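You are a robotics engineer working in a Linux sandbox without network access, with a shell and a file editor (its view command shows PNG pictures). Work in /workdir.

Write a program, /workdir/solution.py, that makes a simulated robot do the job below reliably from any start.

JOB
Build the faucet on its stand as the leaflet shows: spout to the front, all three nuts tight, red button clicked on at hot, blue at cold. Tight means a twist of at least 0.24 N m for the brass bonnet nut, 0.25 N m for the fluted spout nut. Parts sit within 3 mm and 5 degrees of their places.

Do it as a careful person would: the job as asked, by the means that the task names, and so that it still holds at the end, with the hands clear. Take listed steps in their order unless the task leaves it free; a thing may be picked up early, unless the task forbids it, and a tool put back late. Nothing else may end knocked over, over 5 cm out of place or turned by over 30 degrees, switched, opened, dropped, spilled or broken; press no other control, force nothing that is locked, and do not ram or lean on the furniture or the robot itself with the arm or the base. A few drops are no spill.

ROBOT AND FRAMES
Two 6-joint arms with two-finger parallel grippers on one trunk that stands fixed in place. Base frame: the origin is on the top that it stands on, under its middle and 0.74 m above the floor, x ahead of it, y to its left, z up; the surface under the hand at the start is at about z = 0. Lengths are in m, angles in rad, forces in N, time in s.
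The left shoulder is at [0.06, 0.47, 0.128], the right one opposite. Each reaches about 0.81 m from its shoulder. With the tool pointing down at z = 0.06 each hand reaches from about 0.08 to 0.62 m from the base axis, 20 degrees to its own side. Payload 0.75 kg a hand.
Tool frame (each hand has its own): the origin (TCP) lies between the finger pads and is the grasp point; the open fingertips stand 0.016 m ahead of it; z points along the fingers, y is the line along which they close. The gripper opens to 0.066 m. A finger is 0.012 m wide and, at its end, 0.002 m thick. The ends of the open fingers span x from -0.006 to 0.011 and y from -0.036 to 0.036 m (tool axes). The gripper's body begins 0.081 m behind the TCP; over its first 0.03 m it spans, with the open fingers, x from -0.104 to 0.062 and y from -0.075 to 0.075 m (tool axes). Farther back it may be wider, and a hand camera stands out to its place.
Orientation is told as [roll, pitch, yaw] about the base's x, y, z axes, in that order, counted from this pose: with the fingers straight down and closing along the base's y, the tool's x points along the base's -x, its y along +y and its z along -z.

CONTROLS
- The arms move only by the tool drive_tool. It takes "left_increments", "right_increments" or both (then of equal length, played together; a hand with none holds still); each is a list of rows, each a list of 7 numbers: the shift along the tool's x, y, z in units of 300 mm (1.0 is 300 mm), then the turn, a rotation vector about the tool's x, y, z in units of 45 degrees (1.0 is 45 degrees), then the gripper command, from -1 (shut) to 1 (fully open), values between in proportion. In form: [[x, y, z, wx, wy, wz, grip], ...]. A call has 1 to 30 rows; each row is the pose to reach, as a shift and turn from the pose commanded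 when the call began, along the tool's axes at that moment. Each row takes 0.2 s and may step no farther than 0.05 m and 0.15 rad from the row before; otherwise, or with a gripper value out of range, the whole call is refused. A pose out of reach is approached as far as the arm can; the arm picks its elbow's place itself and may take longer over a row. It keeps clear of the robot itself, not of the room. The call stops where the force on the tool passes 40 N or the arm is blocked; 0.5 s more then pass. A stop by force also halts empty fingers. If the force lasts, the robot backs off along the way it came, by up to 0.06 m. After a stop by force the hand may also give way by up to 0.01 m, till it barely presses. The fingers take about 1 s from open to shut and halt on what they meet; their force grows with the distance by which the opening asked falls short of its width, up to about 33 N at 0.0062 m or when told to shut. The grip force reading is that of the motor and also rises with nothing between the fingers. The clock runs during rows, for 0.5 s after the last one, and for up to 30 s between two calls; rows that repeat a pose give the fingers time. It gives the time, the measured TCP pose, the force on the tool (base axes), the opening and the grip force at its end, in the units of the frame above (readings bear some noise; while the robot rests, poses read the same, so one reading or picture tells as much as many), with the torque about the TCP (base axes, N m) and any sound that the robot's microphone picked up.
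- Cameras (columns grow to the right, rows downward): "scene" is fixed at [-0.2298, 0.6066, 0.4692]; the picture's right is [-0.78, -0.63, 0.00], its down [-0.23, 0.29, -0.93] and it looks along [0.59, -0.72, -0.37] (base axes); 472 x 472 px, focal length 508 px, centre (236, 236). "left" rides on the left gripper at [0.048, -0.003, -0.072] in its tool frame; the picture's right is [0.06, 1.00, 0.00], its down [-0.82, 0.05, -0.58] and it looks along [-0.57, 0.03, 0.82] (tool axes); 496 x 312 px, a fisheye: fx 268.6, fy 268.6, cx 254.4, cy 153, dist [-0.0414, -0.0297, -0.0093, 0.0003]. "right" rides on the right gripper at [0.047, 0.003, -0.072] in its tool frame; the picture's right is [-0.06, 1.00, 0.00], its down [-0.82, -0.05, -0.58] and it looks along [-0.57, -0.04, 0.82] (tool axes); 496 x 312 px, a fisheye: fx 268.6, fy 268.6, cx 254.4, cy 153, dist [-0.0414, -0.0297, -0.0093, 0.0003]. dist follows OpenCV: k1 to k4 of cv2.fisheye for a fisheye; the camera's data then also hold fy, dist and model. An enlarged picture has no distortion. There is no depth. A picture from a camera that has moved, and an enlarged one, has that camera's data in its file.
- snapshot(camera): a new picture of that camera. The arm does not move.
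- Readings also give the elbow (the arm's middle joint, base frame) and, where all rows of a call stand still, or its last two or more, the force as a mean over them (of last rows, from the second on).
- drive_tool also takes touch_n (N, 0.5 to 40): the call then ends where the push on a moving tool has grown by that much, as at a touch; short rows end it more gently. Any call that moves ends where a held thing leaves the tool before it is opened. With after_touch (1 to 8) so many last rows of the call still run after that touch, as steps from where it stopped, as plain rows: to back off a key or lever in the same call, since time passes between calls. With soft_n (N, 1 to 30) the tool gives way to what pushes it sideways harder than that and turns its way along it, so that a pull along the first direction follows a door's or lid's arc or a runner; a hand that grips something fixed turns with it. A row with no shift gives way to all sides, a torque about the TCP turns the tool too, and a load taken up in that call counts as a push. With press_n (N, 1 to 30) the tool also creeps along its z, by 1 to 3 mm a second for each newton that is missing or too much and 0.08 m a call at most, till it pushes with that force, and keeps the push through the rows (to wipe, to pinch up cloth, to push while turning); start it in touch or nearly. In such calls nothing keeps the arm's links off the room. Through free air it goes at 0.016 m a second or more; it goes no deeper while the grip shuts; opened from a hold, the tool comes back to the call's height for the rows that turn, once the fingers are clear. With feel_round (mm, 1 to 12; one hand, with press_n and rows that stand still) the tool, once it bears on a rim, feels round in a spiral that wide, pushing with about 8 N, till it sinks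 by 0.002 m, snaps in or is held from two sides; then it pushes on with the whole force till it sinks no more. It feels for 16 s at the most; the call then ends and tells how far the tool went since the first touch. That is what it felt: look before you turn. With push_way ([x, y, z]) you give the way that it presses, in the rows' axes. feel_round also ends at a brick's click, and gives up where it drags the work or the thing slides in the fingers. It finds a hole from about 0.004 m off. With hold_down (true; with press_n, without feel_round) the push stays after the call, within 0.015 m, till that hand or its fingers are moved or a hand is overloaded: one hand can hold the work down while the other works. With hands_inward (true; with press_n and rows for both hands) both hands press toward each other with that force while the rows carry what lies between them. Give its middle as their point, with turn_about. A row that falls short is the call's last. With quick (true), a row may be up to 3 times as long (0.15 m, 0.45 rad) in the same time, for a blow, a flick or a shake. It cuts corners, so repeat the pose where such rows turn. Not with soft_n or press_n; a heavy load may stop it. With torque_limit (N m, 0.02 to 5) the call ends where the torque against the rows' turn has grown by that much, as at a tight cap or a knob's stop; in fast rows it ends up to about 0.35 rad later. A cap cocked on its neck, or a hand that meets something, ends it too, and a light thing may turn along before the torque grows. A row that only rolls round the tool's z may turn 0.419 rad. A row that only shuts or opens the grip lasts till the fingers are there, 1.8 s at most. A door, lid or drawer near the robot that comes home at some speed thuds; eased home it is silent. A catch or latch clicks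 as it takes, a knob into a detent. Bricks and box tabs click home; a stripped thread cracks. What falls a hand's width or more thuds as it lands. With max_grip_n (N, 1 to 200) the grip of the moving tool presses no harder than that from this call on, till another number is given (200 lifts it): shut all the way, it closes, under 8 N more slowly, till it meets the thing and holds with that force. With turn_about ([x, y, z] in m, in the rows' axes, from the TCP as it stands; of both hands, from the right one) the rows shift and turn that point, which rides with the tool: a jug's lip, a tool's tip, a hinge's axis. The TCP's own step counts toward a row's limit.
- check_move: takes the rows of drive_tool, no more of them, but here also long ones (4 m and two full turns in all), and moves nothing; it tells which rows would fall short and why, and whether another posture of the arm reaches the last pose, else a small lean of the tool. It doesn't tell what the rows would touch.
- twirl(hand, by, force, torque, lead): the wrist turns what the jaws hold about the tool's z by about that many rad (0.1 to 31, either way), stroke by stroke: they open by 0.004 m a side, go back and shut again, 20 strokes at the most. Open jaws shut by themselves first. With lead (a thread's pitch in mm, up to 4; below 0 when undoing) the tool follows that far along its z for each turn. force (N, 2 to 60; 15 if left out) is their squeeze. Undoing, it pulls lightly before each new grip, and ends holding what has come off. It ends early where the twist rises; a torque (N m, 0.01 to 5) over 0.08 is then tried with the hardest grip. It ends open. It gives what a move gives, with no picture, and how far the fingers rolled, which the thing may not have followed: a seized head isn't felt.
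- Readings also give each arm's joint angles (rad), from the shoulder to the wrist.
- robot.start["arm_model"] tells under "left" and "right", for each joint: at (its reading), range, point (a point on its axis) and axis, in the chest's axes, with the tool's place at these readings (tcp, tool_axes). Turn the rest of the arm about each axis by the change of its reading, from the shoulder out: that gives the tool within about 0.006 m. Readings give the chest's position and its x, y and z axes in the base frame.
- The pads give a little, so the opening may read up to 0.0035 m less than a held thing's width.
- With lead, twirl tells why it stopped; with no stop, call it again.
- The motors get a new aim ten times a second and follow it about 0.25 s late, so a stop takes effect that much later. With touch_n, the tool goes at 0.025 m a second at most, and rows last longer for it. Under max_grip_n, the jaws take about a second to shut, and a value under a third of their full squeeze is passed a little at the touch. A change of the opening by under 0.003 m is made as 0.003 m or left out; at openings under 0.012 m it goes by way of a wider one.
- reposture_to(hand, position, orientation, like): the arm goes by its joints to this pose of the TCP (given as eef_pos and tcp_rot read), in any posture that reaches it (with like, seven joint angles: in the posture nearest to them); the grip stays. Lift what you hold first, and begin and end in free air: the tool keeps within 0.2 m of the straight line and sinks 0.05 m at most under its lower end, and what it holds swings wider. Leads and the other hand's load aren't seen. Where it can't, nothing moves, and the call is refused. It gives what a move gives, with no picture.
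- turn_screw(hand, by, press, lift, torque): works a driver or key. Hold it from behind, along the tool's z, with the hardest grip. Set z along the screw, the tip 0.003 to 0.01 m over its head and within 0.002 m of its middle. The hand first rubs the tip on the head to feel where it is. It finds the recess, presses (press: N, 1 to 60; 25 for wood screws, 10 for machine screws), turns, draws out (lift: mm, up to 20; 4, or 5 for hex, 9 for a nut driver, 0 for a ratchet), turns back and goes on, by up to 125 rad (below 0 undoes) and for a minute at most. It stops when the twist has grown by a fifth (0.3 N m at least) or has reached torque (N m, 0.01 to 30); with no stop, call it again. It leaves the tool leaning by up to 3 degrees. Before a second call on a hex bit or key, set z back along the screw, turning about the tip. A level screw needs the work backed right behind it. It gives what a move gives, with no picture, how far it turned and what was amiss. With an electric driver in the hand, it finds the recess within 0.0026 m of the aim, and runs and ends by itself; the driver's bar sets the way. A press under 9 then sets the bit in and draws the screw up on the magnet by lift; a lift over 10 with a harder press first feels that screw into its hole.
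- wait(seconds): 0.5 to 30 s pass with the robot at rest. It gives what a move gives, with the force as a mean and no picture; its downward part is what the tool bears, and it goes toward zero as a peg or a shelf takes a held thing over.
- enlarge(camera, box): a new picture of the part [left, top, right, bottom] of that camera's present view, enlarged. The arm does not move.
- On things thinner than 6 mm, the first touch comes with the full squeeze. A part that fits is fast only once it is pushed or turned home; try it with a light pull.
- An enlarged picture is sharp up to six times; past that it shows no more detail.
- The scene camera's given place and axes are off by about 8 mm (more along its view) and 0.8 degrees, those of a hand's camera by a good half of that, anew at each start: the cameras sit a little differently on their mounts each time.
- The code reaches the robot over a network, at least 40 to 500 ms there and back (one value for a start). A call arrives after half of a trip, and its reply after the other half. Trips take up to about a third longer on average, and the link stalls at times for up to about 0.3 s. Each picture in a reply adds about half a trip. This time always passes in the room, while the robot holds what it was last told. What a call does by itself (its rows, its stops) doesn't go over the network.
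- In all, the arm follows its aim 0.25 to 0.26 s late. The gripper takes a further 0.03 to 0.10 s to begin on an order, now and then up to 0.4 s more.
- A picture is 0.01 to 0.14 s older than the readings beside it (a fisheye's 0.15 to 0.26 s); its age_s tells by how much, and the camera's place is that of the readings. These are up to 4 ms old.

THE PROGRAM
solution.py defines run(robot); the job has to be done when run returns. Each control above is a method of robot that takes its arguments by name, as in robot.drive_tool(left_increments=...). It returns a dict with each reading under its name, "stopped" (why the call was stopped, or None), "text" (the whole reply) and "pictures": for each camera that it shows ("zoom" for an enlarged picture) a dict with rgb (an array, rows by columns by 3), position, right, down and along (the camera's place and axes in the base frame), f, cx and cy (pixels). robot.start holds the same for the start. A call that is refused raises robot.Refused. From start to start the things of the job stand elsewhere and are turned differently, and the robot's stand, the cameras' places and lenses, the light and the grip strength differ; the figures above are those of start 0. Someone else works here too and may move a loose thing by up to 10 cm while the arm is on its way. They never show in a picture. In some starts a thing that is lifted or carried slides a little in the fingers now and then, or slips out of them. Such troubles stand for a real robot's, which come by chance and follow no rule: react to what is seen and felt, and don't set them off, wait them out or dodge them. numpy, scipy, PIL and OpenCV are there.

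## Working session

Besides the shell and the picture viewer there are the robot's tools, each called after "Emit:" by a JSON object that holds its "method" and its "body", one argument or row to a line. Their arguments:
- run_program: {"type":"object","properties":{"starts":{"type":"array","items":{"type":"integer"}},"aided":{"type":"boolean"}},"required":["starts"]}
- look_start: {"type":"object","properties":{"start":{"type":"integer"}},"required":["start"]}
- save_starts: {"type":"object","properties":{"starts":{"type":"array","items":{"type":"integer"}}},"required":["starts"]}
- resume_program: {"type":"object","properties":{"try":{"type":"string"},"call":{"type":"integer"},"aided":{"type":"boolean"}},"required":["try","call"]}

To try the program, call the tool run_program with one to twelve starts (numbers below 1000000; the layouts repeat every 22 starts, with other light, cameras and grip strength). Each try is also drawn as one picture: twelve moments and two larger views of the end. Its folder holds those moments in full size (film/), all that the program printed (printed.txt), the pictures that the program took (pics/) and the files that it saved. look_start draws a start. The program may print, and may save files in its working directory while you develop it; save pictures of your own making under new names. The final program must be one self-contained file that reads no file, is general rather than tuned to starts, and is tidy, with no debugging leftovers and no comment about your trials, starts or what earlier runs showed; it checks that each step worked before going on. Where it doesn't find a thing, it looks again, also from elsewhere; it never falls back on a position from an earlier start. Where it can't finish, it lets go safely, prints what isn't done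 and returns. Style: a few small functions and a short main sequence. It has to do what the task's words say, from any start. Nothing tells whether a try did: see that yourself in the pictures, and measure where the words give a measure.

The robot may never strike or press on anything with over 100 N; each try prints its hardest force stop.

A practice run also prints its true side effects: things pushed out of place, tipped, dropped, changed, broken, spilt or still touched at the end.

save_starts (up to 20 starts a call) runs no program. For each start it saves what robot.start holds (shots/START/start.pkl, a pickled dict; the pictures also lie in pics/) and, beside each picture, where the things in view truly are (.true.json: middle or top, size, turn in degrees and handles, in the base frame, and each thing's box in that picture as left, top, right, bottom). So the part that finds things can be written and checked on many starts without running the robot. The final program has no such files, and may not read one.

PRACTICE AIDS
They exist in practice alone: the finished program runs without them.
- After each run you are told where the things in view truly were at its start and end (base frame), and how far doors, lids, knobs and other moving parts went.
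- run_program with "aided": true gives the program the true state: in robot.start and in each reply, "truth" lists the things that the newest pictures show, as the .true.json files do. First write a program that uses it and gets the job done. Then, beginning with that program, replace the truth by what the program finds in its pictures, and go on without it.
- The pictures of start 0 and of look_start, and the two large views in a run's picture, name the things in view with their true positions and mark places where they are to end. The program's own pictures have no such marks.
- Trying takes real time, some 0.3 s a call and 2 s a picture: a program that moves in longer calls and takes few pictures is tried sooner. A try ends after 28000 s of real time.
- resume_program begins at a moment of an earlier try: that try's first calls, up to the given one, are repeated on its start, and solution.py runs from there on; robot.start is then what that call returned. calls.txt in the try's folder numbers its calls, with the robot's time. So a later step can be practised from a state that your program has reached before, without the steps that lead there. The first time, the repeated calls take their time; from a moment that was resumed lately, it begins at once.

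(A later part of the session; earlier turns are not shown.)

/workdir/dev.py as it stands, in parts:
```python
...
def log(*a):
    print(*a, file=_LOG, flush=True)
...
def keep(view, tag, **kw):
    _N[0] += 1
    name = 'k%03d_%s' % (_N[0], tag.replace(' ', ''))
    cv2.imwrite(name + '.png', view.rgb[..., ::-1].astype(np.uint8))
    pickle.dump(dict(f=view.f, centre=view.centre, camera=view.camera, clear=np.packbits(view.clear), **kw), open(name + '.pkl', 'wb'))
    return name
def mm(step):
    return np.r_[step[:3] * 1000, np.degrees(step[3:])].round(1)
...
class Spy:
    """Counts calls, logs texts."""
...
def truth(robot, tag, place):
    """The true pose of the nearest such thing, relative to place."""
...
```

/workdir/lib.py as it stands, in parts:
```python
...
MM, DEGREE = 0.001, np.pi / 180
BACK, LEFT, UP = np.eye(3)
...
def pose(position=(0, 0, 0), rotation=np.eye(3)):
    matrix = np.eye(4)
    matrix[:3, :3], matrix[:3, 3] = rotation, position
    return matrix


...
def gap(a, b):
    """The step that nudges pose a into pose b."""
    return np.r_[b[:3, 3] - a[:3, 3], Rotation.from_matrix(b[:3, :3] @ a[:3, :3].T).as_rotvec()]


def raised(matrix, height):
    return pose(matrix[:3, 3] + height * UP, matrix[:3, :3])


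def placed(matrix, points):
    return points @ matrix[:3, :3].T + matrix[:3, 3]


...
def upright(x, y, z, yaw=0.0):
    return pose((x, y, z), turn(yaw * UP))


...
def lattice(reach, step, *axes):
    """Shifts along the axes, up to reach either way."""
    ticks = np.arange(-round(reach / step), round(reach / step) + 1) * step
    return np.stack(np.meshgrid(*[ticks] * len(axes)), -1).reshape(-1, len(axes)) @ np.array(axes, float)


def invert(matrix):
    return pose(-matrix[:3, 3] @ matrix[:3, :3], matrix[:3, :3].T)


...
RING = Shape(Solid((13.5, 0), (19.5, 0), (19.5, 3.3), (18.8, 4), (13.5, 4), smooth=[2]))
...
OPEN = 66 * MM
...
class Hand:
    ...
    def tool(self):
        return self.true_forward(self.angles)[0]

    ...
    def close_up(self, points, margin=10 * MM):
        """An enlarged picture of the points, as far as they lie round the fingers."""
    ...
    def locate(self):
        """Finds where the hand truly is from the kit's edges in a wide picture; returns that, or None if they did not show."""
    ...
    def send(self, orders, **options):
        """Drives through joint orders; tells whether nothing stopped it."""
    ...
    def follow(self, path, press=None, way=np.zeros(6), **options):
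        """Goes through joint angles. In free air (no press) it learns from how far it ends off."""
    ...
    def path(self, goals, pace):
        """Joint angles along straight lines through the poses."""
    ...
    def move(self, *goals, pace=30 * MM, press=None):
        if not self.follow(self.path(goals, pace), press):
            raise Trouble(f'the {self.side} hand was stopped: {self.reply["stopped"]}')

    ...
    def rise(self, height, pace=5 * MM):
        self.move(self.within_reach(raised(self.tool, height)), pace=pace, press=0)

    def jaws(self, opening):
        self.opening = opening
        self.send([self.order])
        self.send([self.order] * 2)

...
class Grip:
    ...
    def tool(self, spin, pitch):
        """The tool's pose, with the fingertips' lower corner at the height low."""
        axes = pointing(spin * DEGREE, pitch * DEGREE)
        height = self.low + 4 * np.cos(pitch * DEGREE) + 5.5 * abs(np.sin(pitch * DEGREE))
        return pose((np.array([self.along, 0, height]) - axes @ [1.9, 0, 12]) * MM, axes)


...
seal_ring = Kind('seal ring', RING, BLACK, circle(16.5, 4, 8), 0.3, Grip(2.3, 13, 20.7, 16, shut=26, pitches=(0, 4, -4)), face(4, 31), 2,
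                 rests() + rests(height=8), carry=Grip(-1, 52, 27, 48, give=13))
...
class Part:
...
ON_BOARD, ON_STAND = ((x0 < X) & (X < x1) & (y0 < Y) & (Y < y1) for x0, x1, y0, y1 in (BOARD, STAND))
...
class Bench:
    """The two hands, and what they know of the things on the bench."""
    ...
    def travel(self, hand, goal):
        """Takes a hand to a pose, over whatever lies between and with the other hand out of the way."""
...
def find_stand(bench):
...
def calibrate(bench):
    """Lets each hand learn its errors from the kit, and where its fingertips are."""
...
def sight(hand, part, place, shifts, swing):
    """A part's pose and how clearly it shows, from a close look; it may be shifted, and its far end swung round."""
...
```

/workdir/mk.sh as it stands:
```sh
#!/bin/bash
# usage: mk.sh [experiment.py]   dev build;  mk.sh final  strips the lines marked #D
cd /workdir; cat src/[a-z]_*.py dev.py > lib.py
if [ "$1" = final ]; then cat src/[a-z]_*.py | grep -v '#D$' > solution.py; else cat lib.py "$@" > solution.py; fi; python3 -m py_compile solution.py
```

```bash
cd /workdir; for r in 025 026; do echo "## $r"; awk '/^def run/{p=1} p' runs/${r}_start0/solution.py | cut -c1-200 | head -40; sed 's/  */ /g' runs/${r}_start0/dev.log | cut -c1-150 | head -60; done
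```

```text
## 025
def run(robot):
    robot, L, R, k = restore(robot, '023_start0/cp_spout.pkl')
    h = R; h.bias *= 0; h.guess_order()
    g = pick(R, 'ring', RING, P(151, -315, 20), 39 * MM, -1 * MM, 0.5, shut=36 * MM)
    if R.width < 0.02: return
    aim = over(R, 'ring', RING, g, (0, 0), 0.130, 1.2, high=0.18)
    checkpoint(robot, 'ring_over', L, R, g=g, aim=aim)
    sink(R, g, aim, 4, until=0.123)
    insert(R, g, aim, 0.119, 8)
    let_go(R, 'ring', RING, g, 50 * MM)
    checkpoint(robot, 'ring2', L, R)
    g = pick(R, 'cap', CAP, P(111, -180, 12), 39 * MM, 5 * MM, 0.8, x=0)
    aim = over(R, 'cap', CAP, g, (0, 0), 0.130, 2.5, high=0.18)
    checkpoint(robot, 'cap_over', L, R, g=g, aim=aim)
    sink(R, g, aim, 4, until=0.123)
    insert(R, g, aim, 0.119, 4)
    checkpoint(robot, 'cap_on', L, R, g=g, aim=aim)
    c = (0, 0)
    for i in range(5):
        if i: regrip(h, c, 4.2, h.tool[2, 3], 50 * MM); checkpoint(robot, 'cap_s%d' % i, L, R, g=g)
        if not spin(h, c, -4.2, 0 if i else 3, 8): break
    checkpoint(robot, 'cap_t', L, R, g=g)
    let_go(R, 'cap', CAP, g, 52 * MM, 'fluted')
    log(true_near(robot, 'swing', np.zeros(3)))
    checkpoint(robot, 'cap', L, R)
ring at [ 150.79 -314.79 20.03] share 0.29 score 0.37
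 grasp miss [ 1.14 -2.31 0.69 -0.24 -0.47 -0.16]
 shut: width 0.0382 grip 12.3 moved [ 0.58 -1.03 -0.36 -0.13 -0.35 -0.01]
 grip [ 2.11 -1.42 13.94]
 #507 drive_tool: stopped in row 6 (right hand): the held thing left the tool; the commanded pose is now the measured one
 held [ 3.63 0.01 3.3 -0.09 1.35 0. ] share 0.07 score 0.05 width 0.0345
 over [-2.53 2.49 -2. 0.18 0.79 0.54]
CHECKPOINT ring_over 512
 F 0 part [ 1.89 -1.73 131.76] tilt [-0.36 0.22] F [0.1 1.5 4.1] w 0.0345 
 F 0 part [ 2.08 -1.53 129.85] tilt [-0.36 0.22] F [0.6 1.6 4.9] w 0.0345 
 F 0 part [ 2.29 -1.01 127.83] tilt [-0.4 0.11] F [-0.3 3.3 4.6] w 0.0345 
 F 0 part [ 2.07 -1.55 125.25] tilt [-0.37 0.22] F [1.5 1.4 4.1] w 0.0345 
 F 0 part [ 2.58 -0.53 123.63] tilt [-0.41 0.12] F [0.9 1.6 4.1] w 0.0345 
 F 0 part [ 1.86 -1.37 120.74] tilt [-0.37 0.23] F [0.8 2.4 4.6] w 0.0345 
 F 0 part [ 1.94 -1.68 118.14] tilt [-0.38 0.23] F [2. 2.4 5.4] w 0.0345 
 F 0 part [ 2.25 -0.96 116.22] tilt [-0.42 0.13] F [2. 2.7 5.2] w 0.0345 
 F 0 part [ 2.26 -0.96 114.51] tilt [-0.42 0.12] F [2.5 1.1 4.7] w 0.0345 
 F 0 part [ 2.05 -1.27 112.51] tilt [-0.42 0.12] F [1. 1.8 4. ] w 0.0345 
 F 0 part [ 1.65 -1.39 110.1 ] tilt [-0.42 0.13] F [1. 1.7 4.2] w 0.0345 
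 F 0 part [ 2.05 -0.99 108.2 ] tilt [-0.43 0.13] F [2.1 1.2 4.9] w 0.0345 
 F 0 part [ 2.15 -0.99 106.39] tilt [-0.45 0.08] F [2.5 2.1 8.2] w 0.0345 
 F 0 part [ 2.36 -0.66 105.97] tilt [-0.48 -0.03] F [2.3 3. 7.5] w 0.0345 
 F 4 part [ 3.65 -0.68 104.82] tilt [-0.79 -0.06] F [ 3.4 3.9 13.6] w 0.0347 
 F 8 part [ 3.81 -0.68 104.58] tilt [-0.72 -0.39] F [ 3. 3.6 19.3] w 0.0347 
ring set [ 0.95 1.6 99.49] share 0.20 ('ring', array([-1., 1., 58.]), 'z', [0.056, 0.06], 'yaw', -39.0, 'tilt', 0)
CHECKPOINT ring2 534
cap at [ 109.9 -180.36 12. ] share 0.25 score 0.30
 grasp miss [ 1.36 -0.62 0.33 -0.2 -0.3 0.01]
 shut: width 0.037 grip 33.2 moved [ 0.1 -0.11 -0.42 0.05 -0.12 -0.01]
 grip [-0.5 -1.37 20.24]
 held [-4.67 -0.02 4.01 -0.37 -1.16 -0. ] share 0.52 score 0.22 width 0.037
 over [-1.26 1.27 -0.85 0.03 0.49 0.08]
CHECKPOINT cap_over 547
 F 0 part [ 1.42 -1.3 131.05] tilt [-0.46 0.09] F [-0.5 0.6 2.8] w 0.037 
 F 0 part [ 1.63 -0.9 128.23] tilt [-0.49 0.04] F [0.5 1.1 3.1] w 0.037 
 F 0 part [ 1.21 -1.32 125.83] tilt [-0.46 0.09] F [1.3 2.3 3.3] w 0.037 
 F 0 part [ 1.4 -1.33 122.73] tilt [-0.46 0.1 ] F [1.2 1.7 3.9] w 0.037 
 F 0 part [ 1.51 -1.33 120.11] tilt [-0.5 0.05] F [1.5 1.6 3.2] w 0.037 
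 F 0 part [ 1.62 -0.53 118.71] tilt [-0.5 0.06] F [ 3.3 3.8 11.3] w 0.037 
 F 4 part [ 1.63 -0.56 118.42] tilt [-0.31 -0.08] F [ 1. -0.2 13.2] w 0.037 
 wiggle 1.2 part [ 1.13 -0.58 118.64] tilt [-0.07 -0.03] F [ 7.4 12.9 5.1] w 0.037 
 F 0 part [ 1.24 -0.65 118.49] tilt [-0.38 -0.16] F [0.9 1.2 7.7] w 0.037 
 F 4 part [ 1.24 -0.65 118.49] tilt [-0.38 -0.16] F [-1.9 -3.9 10.1] w 0.037 
 wiggle 2.2 part [ 0.61 -0.77 118.63] tilt [-0.07 -0.03] F [ 5.8 13.5 4.2] w 0.037 
 F 0 part [ 0.74 -0.63 118.4 ] tilt [-0.17 -0.17] F [-0.3 -1. 6.3] w 0.037 
 F 4 part [ 0.74 -0.63 118.4 ] tilt [-0.17 -0.17] F [ 0.9 3.6 15.4] w 0.037 
 wiggle 3.2 part [ 0.58 -0.29 118.53] tilt [-0. 0.06] F [ 6.5 14.1 6.1] w 0.037 
 F 0 part [ 0.65 -0.21 118.38] tilt [-0.23 -0.26] F [0.8 0.1 9. ] w 0.037 
 F 4 part [ 0.75 -0.01 118.28] tilt [-0.23 -0.26] F [ 2.5 5.6 15.9] w 0.037 
 F 0 part [ 0.75 -0.01 118.28] tilt [-0.23 -0.26] F [-0.2 -0.7 7.3] w 0.037 
 F 4 part [ 0.85 -0.01 118.28] tilt [-0.23 -0.26] F [ 2. 5.2 17.1] w 0.037 
CHECKPOINT cap_on 565
 spin -30 [ 0.77 -0.57 138.32] F [-1.3 -2.3 3.2] Mz 0.01 behind 2 q6 -0.95 w 0.037 
 spin -60 [ 0.25 -0.72 138.19] F [-2.7 -3.7 2.6] Mz 0.05 behind 3 q6 -0.43 w 0.037 
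 spin -90 [ -1.84 -1.26 138.3 ] F [-6.2 -7.9 0.5] Mz 0.06 behind 3 q6 0.09 w 0.037 
 spin -120 [ -0.07 -0.07 136.72] F [-2. -3.7 0.5] Mz 0.02 behind -4 q6 0.62 w 0.037 
 spin -150 [ -1.44 -0.65 133.87] F [ 1. 6. -4.5] Mz 0.05 behind 2 q6 1.14 w 0.037 
 spin -180 [ -2.02 0.56 132.35] F [ 8. 16.9 2.4] Mz 0.11 behind 2 q6 1.66 w 0.037 
 spin -211 [ -1.87 1.48 132.21] F [ 5.2 12.7 -0.5] Mz 0.06 behind -2 q6 2.19 w 0.037 
 spin -241 [ -1.03 2.22 132.38] F [ 2.4 6.1 -6.9] Mz 0.05 behind 3 q6 2.71 w 0.037 
## 026
def run(robot):
    robot, L, R, k = restore(robot, '023_start0/cp_spout.pkl')
    h = R; h.bias *= 0; h.lessons = 0
    rot = pointing(0.5); place = P(151, -315, 20)
    for shut, force in ((0, 3), (0, 5), (38, 200), (0, 2), (37, 200), (0, 8), (0, 3), (0, 3)):
        grasp = lambda p: pose(p[:3, 3] - 5 * MM * UP - rot @ [0.002, 0, TIP], rot)
        h.opening = OPEN
        h.move(raised(h.tool, 0.05 if h.tool[2, 3] > 0.1 else 0.01), raised(grasp(place), 0.06), raised(grasp(place), 0.03)); h.locate()
        v = h.close_up(place[:3, 3], 0.03)
        p2, share, score = snap(v, RING, place, lattice(6 * MM, 0.5 * MM, [1, 0, 0], [0, 1, 0]), spread(4 * MM, 4 * MM, 0.03 * MM, 0.002, 0.002, 0.002))
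        log('TRIAL', shut, force, p2[:3, 3] * 1000, share, true_near(robot, 'ring', p2[:3, 3]))
        h.opening = 50 * MM
        h.move(raised(grasp(p2), 0.014), pace=4 * MM); h.move(grasp(p2), pace=4 * MM); log('  miss', mm(gap(h.tool, grasp(p2))))
        h.jaws(shut * MM, force); h.send([h.order] * 3); t = h.tool
        log('  shut', h.width, h.reply['right_grasp_force'])
        for j in range(4):
            ok = h.move(raised(t, 0.005 * (j + 1)), pace=3 * MM, press=0); log('  up', mm(gap(t, h.tool))[:3], h.width, h.reply['right_grasp_force'])
            if not ok: break
        v = h.close_up(p2[:3, 3] + 0.02 * UP, 0.03); keep(v, 'ring')
        log(true_near(robot, 'ring', p2[:3, 3]))
        if ok:
            h.move(raised(t, 0.012), pace=3 * MM); h.move(raised(t, 0.002), pace=3 * MM, press=0); log('  back', mm(gap(t, h.tool))[:3], h.width)
        h.jaws(50 * MM)
TRIAL 0 3 [ 150.78 -314.71 20.02] 0.300561797752809 ('ring', array([ 149., -315., 22.]), 'z', [0.02, 0.024], 'yaw', -90.0, 'tilt', 0)
 miss [ 0.82 -0.29 -0.24 -0.09 -0.38 -0.13]
 shut 0.0386 3.5
 up [ 0.09 -0.37 4.7 ] 0.0386 3.6
 up [-0.11 0.08 9.86] 0.0357 6.7
 up [ 0.36 -0.52 15.06] 0.0363 19.9
 #510 drive_tool: stopped in row 2 (right hand): the held thing left the tool; the commanded pose is now the measured one
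 guess [ 1.91 -1.76 3.37 -0.37 -0.61 -0.15] F [ 0.3 1. -0.4]
 up [ 0.68 -0.27 16.84] 0.0214 0.0
('ring', array([ 148., -315., 22.]), 'z', [0.02, 0.024], 'yaw', -84.0, 'tilt', 0)
TRIAL 0 5 [ 149.43 -314.26 20.05] 0.24507042253521127 ('ring', array([ 148., -315., 22.]), 'z', [0.02, 0.024], 'yaw', -84.0, 'tilt', 0)
 miss [ 0.44 0.23 0.41 -0.08 0.09 0.05]
 shut 0.0384 4.4
 up [0.89 0.03 7.97] 0.037 9.3
 up [-0.11 -0.2 11.85] 0.0375 7.9
 #522 drive_tool: stopped in row 4 (right hand): the held thing left the tool; the commanded pose is now the measured one
 guess [ 1.9 -0.52 5.81 -0.25 -0.84 0.04] F [ 1. -0.9 0.3]
 up [ 0.65 -1.64 17.4 ] 0.0239 0.1
('ring', array([ 141., -311., 24.]), 'z', [0.008, 0.041], 'yaw', -66.0, 'tilt', 33)
TRIAL 38 200 [ 146.26 -310.14 20. ] 0.14124293785310735 ('ring', array([ 139., -311., 24.]), 'z', [0.008, 0.04], 'yaw', -62.0, 'tilt', 32)
 miss [ 0.51 -0.11 0.3 0.05 -0.06 -0.14]
 shut 0.0384 2.0
 up [0.3 0.07 5.18] 0.038 0.0
 up [ 0.6 0.11 10.07] 0.038 0.1
 up [ 0.99 0.14 15.53] 0.038 0.0
 up [ 0.19 0.29 19.64] 0.038 0.0
('ring', array([ 143., -314., 24.]), 'z', [0.008, 0.04], 'yaw', -54.0, 'tilt', 32)
 back [1.21 0.81 3.43] 0.0384
TRIAL 0 2 [ 150.06 -312.17 19.99] 0.15211267605633802 ('ring', array([ 143., -313., 24.]), 'z', [0.009, 0.04], 'yaw', -50.0, 'tilt', 32)
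 miss [-0.53 -0.74 0.51 -0.05 -0.04 0.15]
 shut 0.0386 4.7
 up [-0.31 -0.14 2.07] 0.0386 4.1
 up [-0.52 -0.24 7.93] 0.038 1.4
 up [ 0.68 -0.63 17.06] 0.023 0.2
 up [ 1.17 -0.36 20.98] 0.0071 3.9
('ring', array([ 142., -301., 26.]), 'z', [0.011, 0.04], 'yaw', -61.0, 'tilt', 32)
 #553 drive_tool: stopped in row 8 (right hand): the force on the tool passed its limit at 41 N (the readings are from after the stop); the commanded 
 guess [ 0.71 -1.01 0.35 -0.46 -0.22 -0.1 ] F [0. 0.2 4.4]
 back [ 3.37 1.97 15.28] 0.0074
TRIAL 37 200 [ 151.23 -314.92 19.99] 0.10704225352112676 ('ring', array([ 145., -298., 23.]), 'z', [0.01, 0.036], 'yaw', -66.0, 'tilt', 30)
 miss [-0.65 0.28 -0.33 -0.05 0.06 0.14]
 shut 0.0368 0.1
 up [1.19 0.15 4.93] 0.0368 0.0
 up [0.78 0.24 9.25] 0.0368 0.1
 up [ 0.16 0.32 14.96] 0.0368 0.0
 up [ 0.75 -0.76 20.34] 0.0368 0.0
('ring', array([ 142., -300., 23.]), 'z', [0.01, 0.036], 'yaw', -77.0, 'tilt', 30)
 back [0.29 0.09 1.86] 0.0368
TRIAL 0 8 [ 151.41 -315.95 20. ] 0.11797752808988764 ('ring', array([ 136., -293., 22.]), 'z', [0.01, 0.035], 'yaw', -83.0, 'tilt', 26)
 miss [ 0. -0.02 0.33 0.03 -0.03 0.04]
 shut 0.0315 8.8
 up [-0.21 -0.07 1.64] 0.0317 9.4
 up [-0.62 -0.34 3.18] 0.0317 9.9
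 #579 drive_tool: stopped in row 6 (right hand): the held thing left the tool; the commanded pose is now the measured one
 guess [ 1.63 -0.69 3.44 -0.39 -0.66 -0.15] F [-1.5 0.3 -0.8]
 up [ 0.27 0.53 15.93] 0.0143 0.1
('ring', array([ 142., -299., 26.]), 'z', [0.018, 0.035], 'yaw', -90.0, 'tilt', 15)
TRIAL 0 3 [ 150.72 -314.74 20. ] 0.11797752808988764 ('ring', array([ 143., -301., 24.]), 'z', [0.009, 0.038], 'yaw', -92.0, 'tilt', 31)
 miss [-0.64 -0.54 -5.21 -0.18 0.05 -0.27]
 shut 0.0409 1.9
```

```bash
cd /workdir; for a in "1 311 318" "2 155 162" "4 321 328" "5 154 160" "6 352 359" "11 323 330" "12 166 173"; do set -- $a; echo "## $1"; ./tr 051_start$1\$ 0 0 2>/dev/null; awk -v a=$2 -v b=$3 '{n=substr($1,2)+0; if(n>=a&&n<=b)print}' runs/051_start$1/trace.log | sed 's/\. / /g; s/\.\]/]/g; s/  */ /g; s/\[ /[/g; s/lag.*//'; done
```

```text
## 1
#311 r rows 3 (151.7 -312.1 35.4 h90 l0) F [3 0 0] w 52.1/52.0 
#312 r rows 1 (151.6 -312.0 35.3 h89 l0) F [8 1 7] w 37.8/0.0 
#313 r rows 2 (151.6 -312.0 35.4 h89 l0) F [7 2 7] w 37.8/0.0 
#314 r rows 18 (151.6 -310.8 48.0 h90 l0) F [1 1 3] w 3.4/0.0 
#315 r rows 3 (152.3 -310.5 48.1 h90 l1) F [7 1 2] w 3.4/0.0 
#316 r rows 1 (152.2 -310.2 48.1 h90 l1) F [1 1 0] w 48.0/48.0 
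#317 r rows 2 (152.2 -310.3 48.0 h90 l0) F [0 1 -1] w 48.0/48.0 
#318 r rows 7 (151.0 -311.1 67.0 h89 l1) F [-0 -2 -6] w 48.0/48.0 
## 2
#155 r rows 2 (150.3 -242.8 32.8 h90 l0) F [-6 -2 5] w 37.8/0.0 
#156 r rows 18 (150.3 -242.8 42.5 h90 l1) F [-3 -3 -16] w 22.5/0.0 
#157 r rows 7 (150.2 -243.1 64.2 h90 l1) F [-0 -1 -8] w 17.4/0.0 
#158 r rows 30 (90.1 -188.6 111.7 h77 l0) F [0 0 0] w 0.0/0.0 
#159 r rows 3 (90.2 -188.6 111.7 h77 l0) F [10 5 1] w 0.0/0.0 
#160 r rows 1 (90.3 -188.8 111.6 h77 l0) F [11 6 2] w 48.0/48.0 
#161 r rows 2 (90.2 -188.8 111.6 h77 l0) F [9 4 1] w 48.0/48.0 
#162 r rows 7 (89.5 -189.6 132.0 h77 l0) F [0 0 -7] w 48.0/48.0 
## 4
#321 r rows 5 (150.9 -315.8 34.9 h-75 l0) F [3 1 4] w 52.5/52.0 
#322 r rows 1 (150.7 -316.3 34.6 h-75 l0) F [-6 -1 4] w 36.6/0.0 
#323 r rows 2 (150.7 -316.3 34.5 h-75 l0) F [-6 -2 3] w 36.6/0.0 
#324 r rows 18 (149.1 -316.0 47.9 h-75 l0) F [-9 0 -2] w 0.0/0.0 
#325 r rows 3 (150.0 -317.9 48.1 h-75 l1) F [5 1 -2] w 0.0/0.0 
#326 r rows 1 (150.1 -317.8 48.3 h-75 l1) F [4 1 -2] w 48.5/48.0 
#327 r rows 2 (150.2 -317.7 48.5 h-75 l1) F [2 0 -1] w 48.5/48.0 
#328 r rows 7 (151.3 -319.5 71.2 h-75 l1) F [-2 -1 -6] w 48.5/48.0 
## 5
#154 r rows 5 (152.5 -243.9 34.7 h90 l0) F [2 -1 4] w 52.0/52.0 
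#155 r rows 1 (152.0 -243.9 33.3 h90 l0) F [1 -0 8] w 37.8/0.0 
#156 r rows 2 (152.0 -243.9 33.3 h90 l0) F [0 -0 9] w 37.8/0.0 
#157 r rows 18 (152.3 -243.3 44.0 h90 l0) F [6 2 1] w 17.1/0.0 
#158 r rows 3 (150.9 -243.4 47.8 h90 l0) F [8 3 -5] w 17.1/0.0 
#159 r rows 24 (-122.6 -235.8 26.6 h90 l1) F [2 0 6] w 17.1/0.0 
#160 r rows 2 (-121.4 -240.5 22.3 h90 l1) F [-4 -3 3] w 17.1/0.0 
## 6
#352 r rows 1 (150.3 -312.1 33.4 h90 l0) F [3 2 8] w 37.8/0.0 
#353 r rows 2 (150.3 -312.1 33.4 h90 l0) F [2 1 10] w 37.8/0.0 
#354 r rows 18 (149.8 -311.0 46.9 h90 l1) F [-1 -0 -7] w 17.1/0.0 
#355 r rows 8 (149.3 -310.8 71.1 h90 l1) F [1 1 1] w 0.0/0.0 
#356 r rows 3 (148.8 -310.8 70.9 h90 l1) F [5 0 -2] w 0.0/0.0 
#357 r rows 1 (148.8 -310.8 71.1 h90 l1) F [0 1 -0] w 48.2/48.0 
#358 r rows 2 (148.7 -310.8 70.9 h90 l1) F [1 2 -1] w 48.2/48.0 
#359 r rows 7 (148.3 -310.3 93.9 h90 l1) F [-1 1 -7] w 48.2/48.0 
## 11
#323 r rows 5 (152.9 -313.9 34.5 h15 l4) F [3 0 4] w 52.1/52.0 
#324 r rows 1 (152.0 -314.4 33.1 h15 l4) F [-0 -0 4] w 36.7/0.0 
#325 r rows 2 (152.0 -314.4 33.0 h15 l4) F [0 0 5] w 36.7/0.0 
#326 r rows 18 (151.3 -315.1 47.4 h15 l3) F [-8 -2 -2] w 0.0/0.0 
#327 r rows 3 (152.6 -317.0 47.4 h15 l4) F [6 -0 -2] w 0.0/0.0 
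#328 r rows 1 (152.5 -316.9 47.5 h15 l4) F [8 1 -1] w 48.3/48.0 
#329 r rows 2 (152.4 -316.8 47.6 h15 l4) F [8 0 -2] w 48.3/48.0 
#330 r rows 7 (153.1 -317.7 72.3 h15 l5) F [0 0 -6] w 48.3/48.0 
## 12
#166 r rows 5 (149.5 -244.6 35.7 h15 l12) F [1 0 5] w 52.1/52.0 
#167 r rows 1 (149.0 -245.0 34.6 h15 l12) F [0 -0 8] w 37.0/0.0 
#168 r rows 2 (149.1 -245.0 34.6 h15 l12) F [1 -0 8] w 37.0/0.0 
#169 r rows 18 (150.2 -243.7 51.3 h15 l12) F [0 0 -4] w 0.7/0.0 
#170 r rows 7 (149.9 -244.1 75.6 h15 l12) F [2 0 -7] w 0.0/0.0 
#171 r rows 27 (-134.6 -2.3 29.1 h75 l12) F [1 1 4] w 0.0/0.0 
#172 r rows 2 (-135.7 -2.1 26.6 h75 l12) F [-0 -3 8] w 0.0/0.0 
#173 r rows 2 (-135.7 -2.1 26.6 h75 l12) F [-3 -10 8] w 0.0/0.0 
```

```bash
cd /workdir; python3 - <<'P'
from PIL import Image
ims=[Image.open('runs/051_start%d/%s.png'%(k,n)).rotate(180) for k,n in ((1,'k019_presealring'),(4,'k026_presealring'),(2,'k034_presealring'))]
h=max(m.height for m in ims); W=Image.new('RGB',(sum(m.width for m in ims),h)); x=0
for m in ims: W.paste(m,(x,0)); x+=m.width
W.save('v/a.png'); print(W.size)
P
```

```text
(1488, 496)
```

View /workdir/v/a.png

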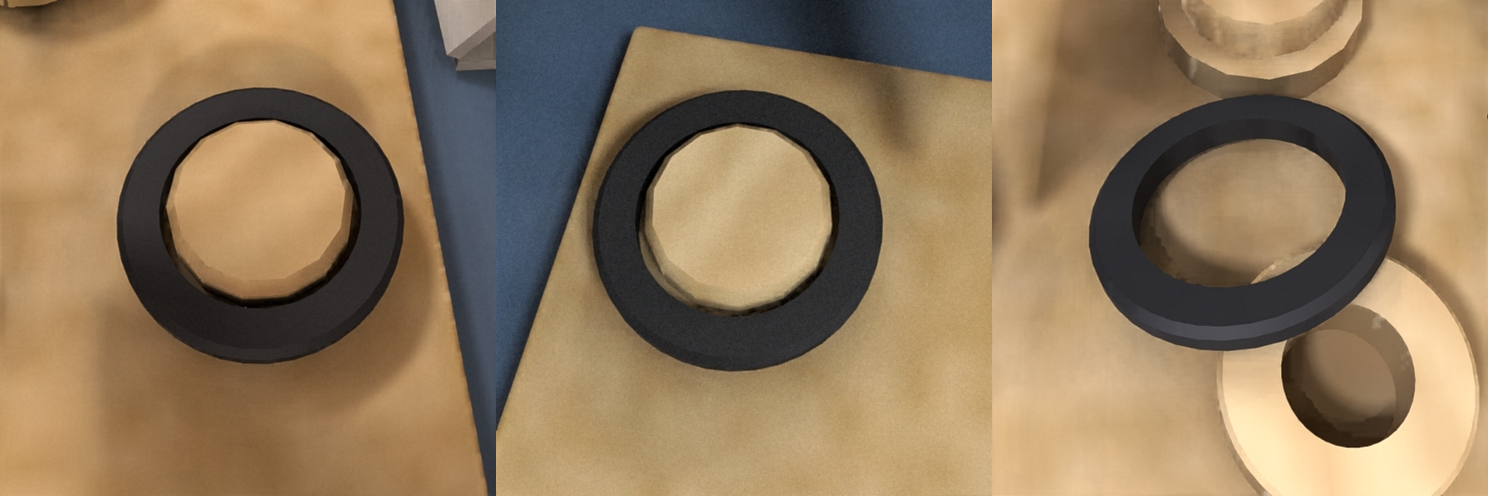

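```bash
cd /workdir; cat > x2.py <<'P'

def true_ring(robot, near):
    things = robot.truth['things'] if isinstance(robot.truth, dict) else robot.truth
    c = [t for t in things if 'ring' in t['name']]
    if not c: return None
    t = min(c, key=lambda t: np.linalg.norm(np.array(t['centre']) - [robot.x0, -0.08, 0] - near))
    return ((np.array(t['centre']) - [robot.x0, -0.08, 0] - near) * 1000).round(1), 'z', t['foot_top_z'], 'size', t.get('size'), 'yaw', t['yaw'], 'tilt', t['tilt']

TRIALS = [(200, 30, 90, -1), (200, 30, 75, -1), (200, 30, 90, -4), (200, 30, 75, -4), (200, 8, 90, -1), (200, 8, 75, -1),
          (12, 30, 90, -3), (12, 30, 75, -3), (6, 30, 90, -3), (6, 30, 75, -3), (3, 30, 90, -3), (3, 30, 75, -3),
          (2, 30, 90, -3), (2, 30, 75, -3), (1, 30, 90, -3), (1, 30, 75, -3), (20, 30, 90, -3), (20, 30, 75, -3),
          (200, 40, 90, -2), (200, 40, 75, -2), (1, 3, 90, -3), (2, 3, 75, -3), (4, 40, 90, -5), (8, 40, 75, -5)]

def run(robot):
    k = int(os.getcwd().split('start')[-1]) % 12
    robot = Spy(robot); bench = Bench(robot); find_stand(bench)
    robot.x0 = 0.289 if bench.hands[0].kit[0, 3] < 0.34 else 0.389
    bench.hands = bench.hands[:1]; calibrate(bench); hand = bench.hands[0]
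    bench.clutter = ON_BOARD * 0.09
    for y, (force, pace, heading, low) in zip((-245, -315), TRIALS[2 * k:2 * k + 2]):
        log('TRIAL', force, pace, heading, low)
        try:
            part = Part(seal_ring, upright(0.151, y * MM, 0.02)); grip = replace(seal_ring.carry, low=low); hold = grip.tool(heading, 0)
            hand.opening = OPEN; tool = part.place @ hold
            bench.travel(hand, raised(tool, 20 * MM)); hand.locate()
            part.place, clarity = sight(hand, part, part.place, lattice(6 * MM, 0.5 * MM, BACK, LEFT), 6 * MM)
            hand.jaws(52 * MM); tool = part.place @ hold
            hand.move(raised(tool, 12 * MM), pace=3 * MM); hand.move(tool, pace=4 * MM); hand.move(tool, pace=4 * MM)
            hand.opening = 0; hand.send([hand.order], max_grip_n=force); hand.send([hand.order] * 4)
            state = lambda tag: log('  ', tag, mm(gap(tool, hand.tool))[:3], 'w %.1f' % (hand.width / MM), 'f', hand.reply['right_grasp_force'])
            state('shut')
            def look(tag):
                at = hand.tool @ invert(hold); keep(hand.close_up(placed(at, RING.cloud)), tag); log('     ', true_ring(robot, at[:3, 3] + 2 * MM * UP))
            hand.follow(hand.path([raised(hand.tool, 28 * MM)], pace * MM), 0); state('up'); look('up')
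            hand.send([hand.order] * 10); state('later')
            hand.follow(hand.path([pose(hand.tool[:3, 3] + [-0.05, 0, 0.05], hand.tool[:3, :3]), pose([-0.13, y * MM, 0.1], hand.tool[:3, :3]), pose([-0.13, y * MM, 0.02], hand.tool[:3, :3])], 30 * MM), 0); state('carried'); look('carried')
            hand.opening = 52 * MM; hand.send([hand.order], max_grip_n=200); hand.rise(30 * MM)
        except Trouble as t: log('TROUBLE', t)
P
./mk.sh x2.py
```

```text
(no output)
```

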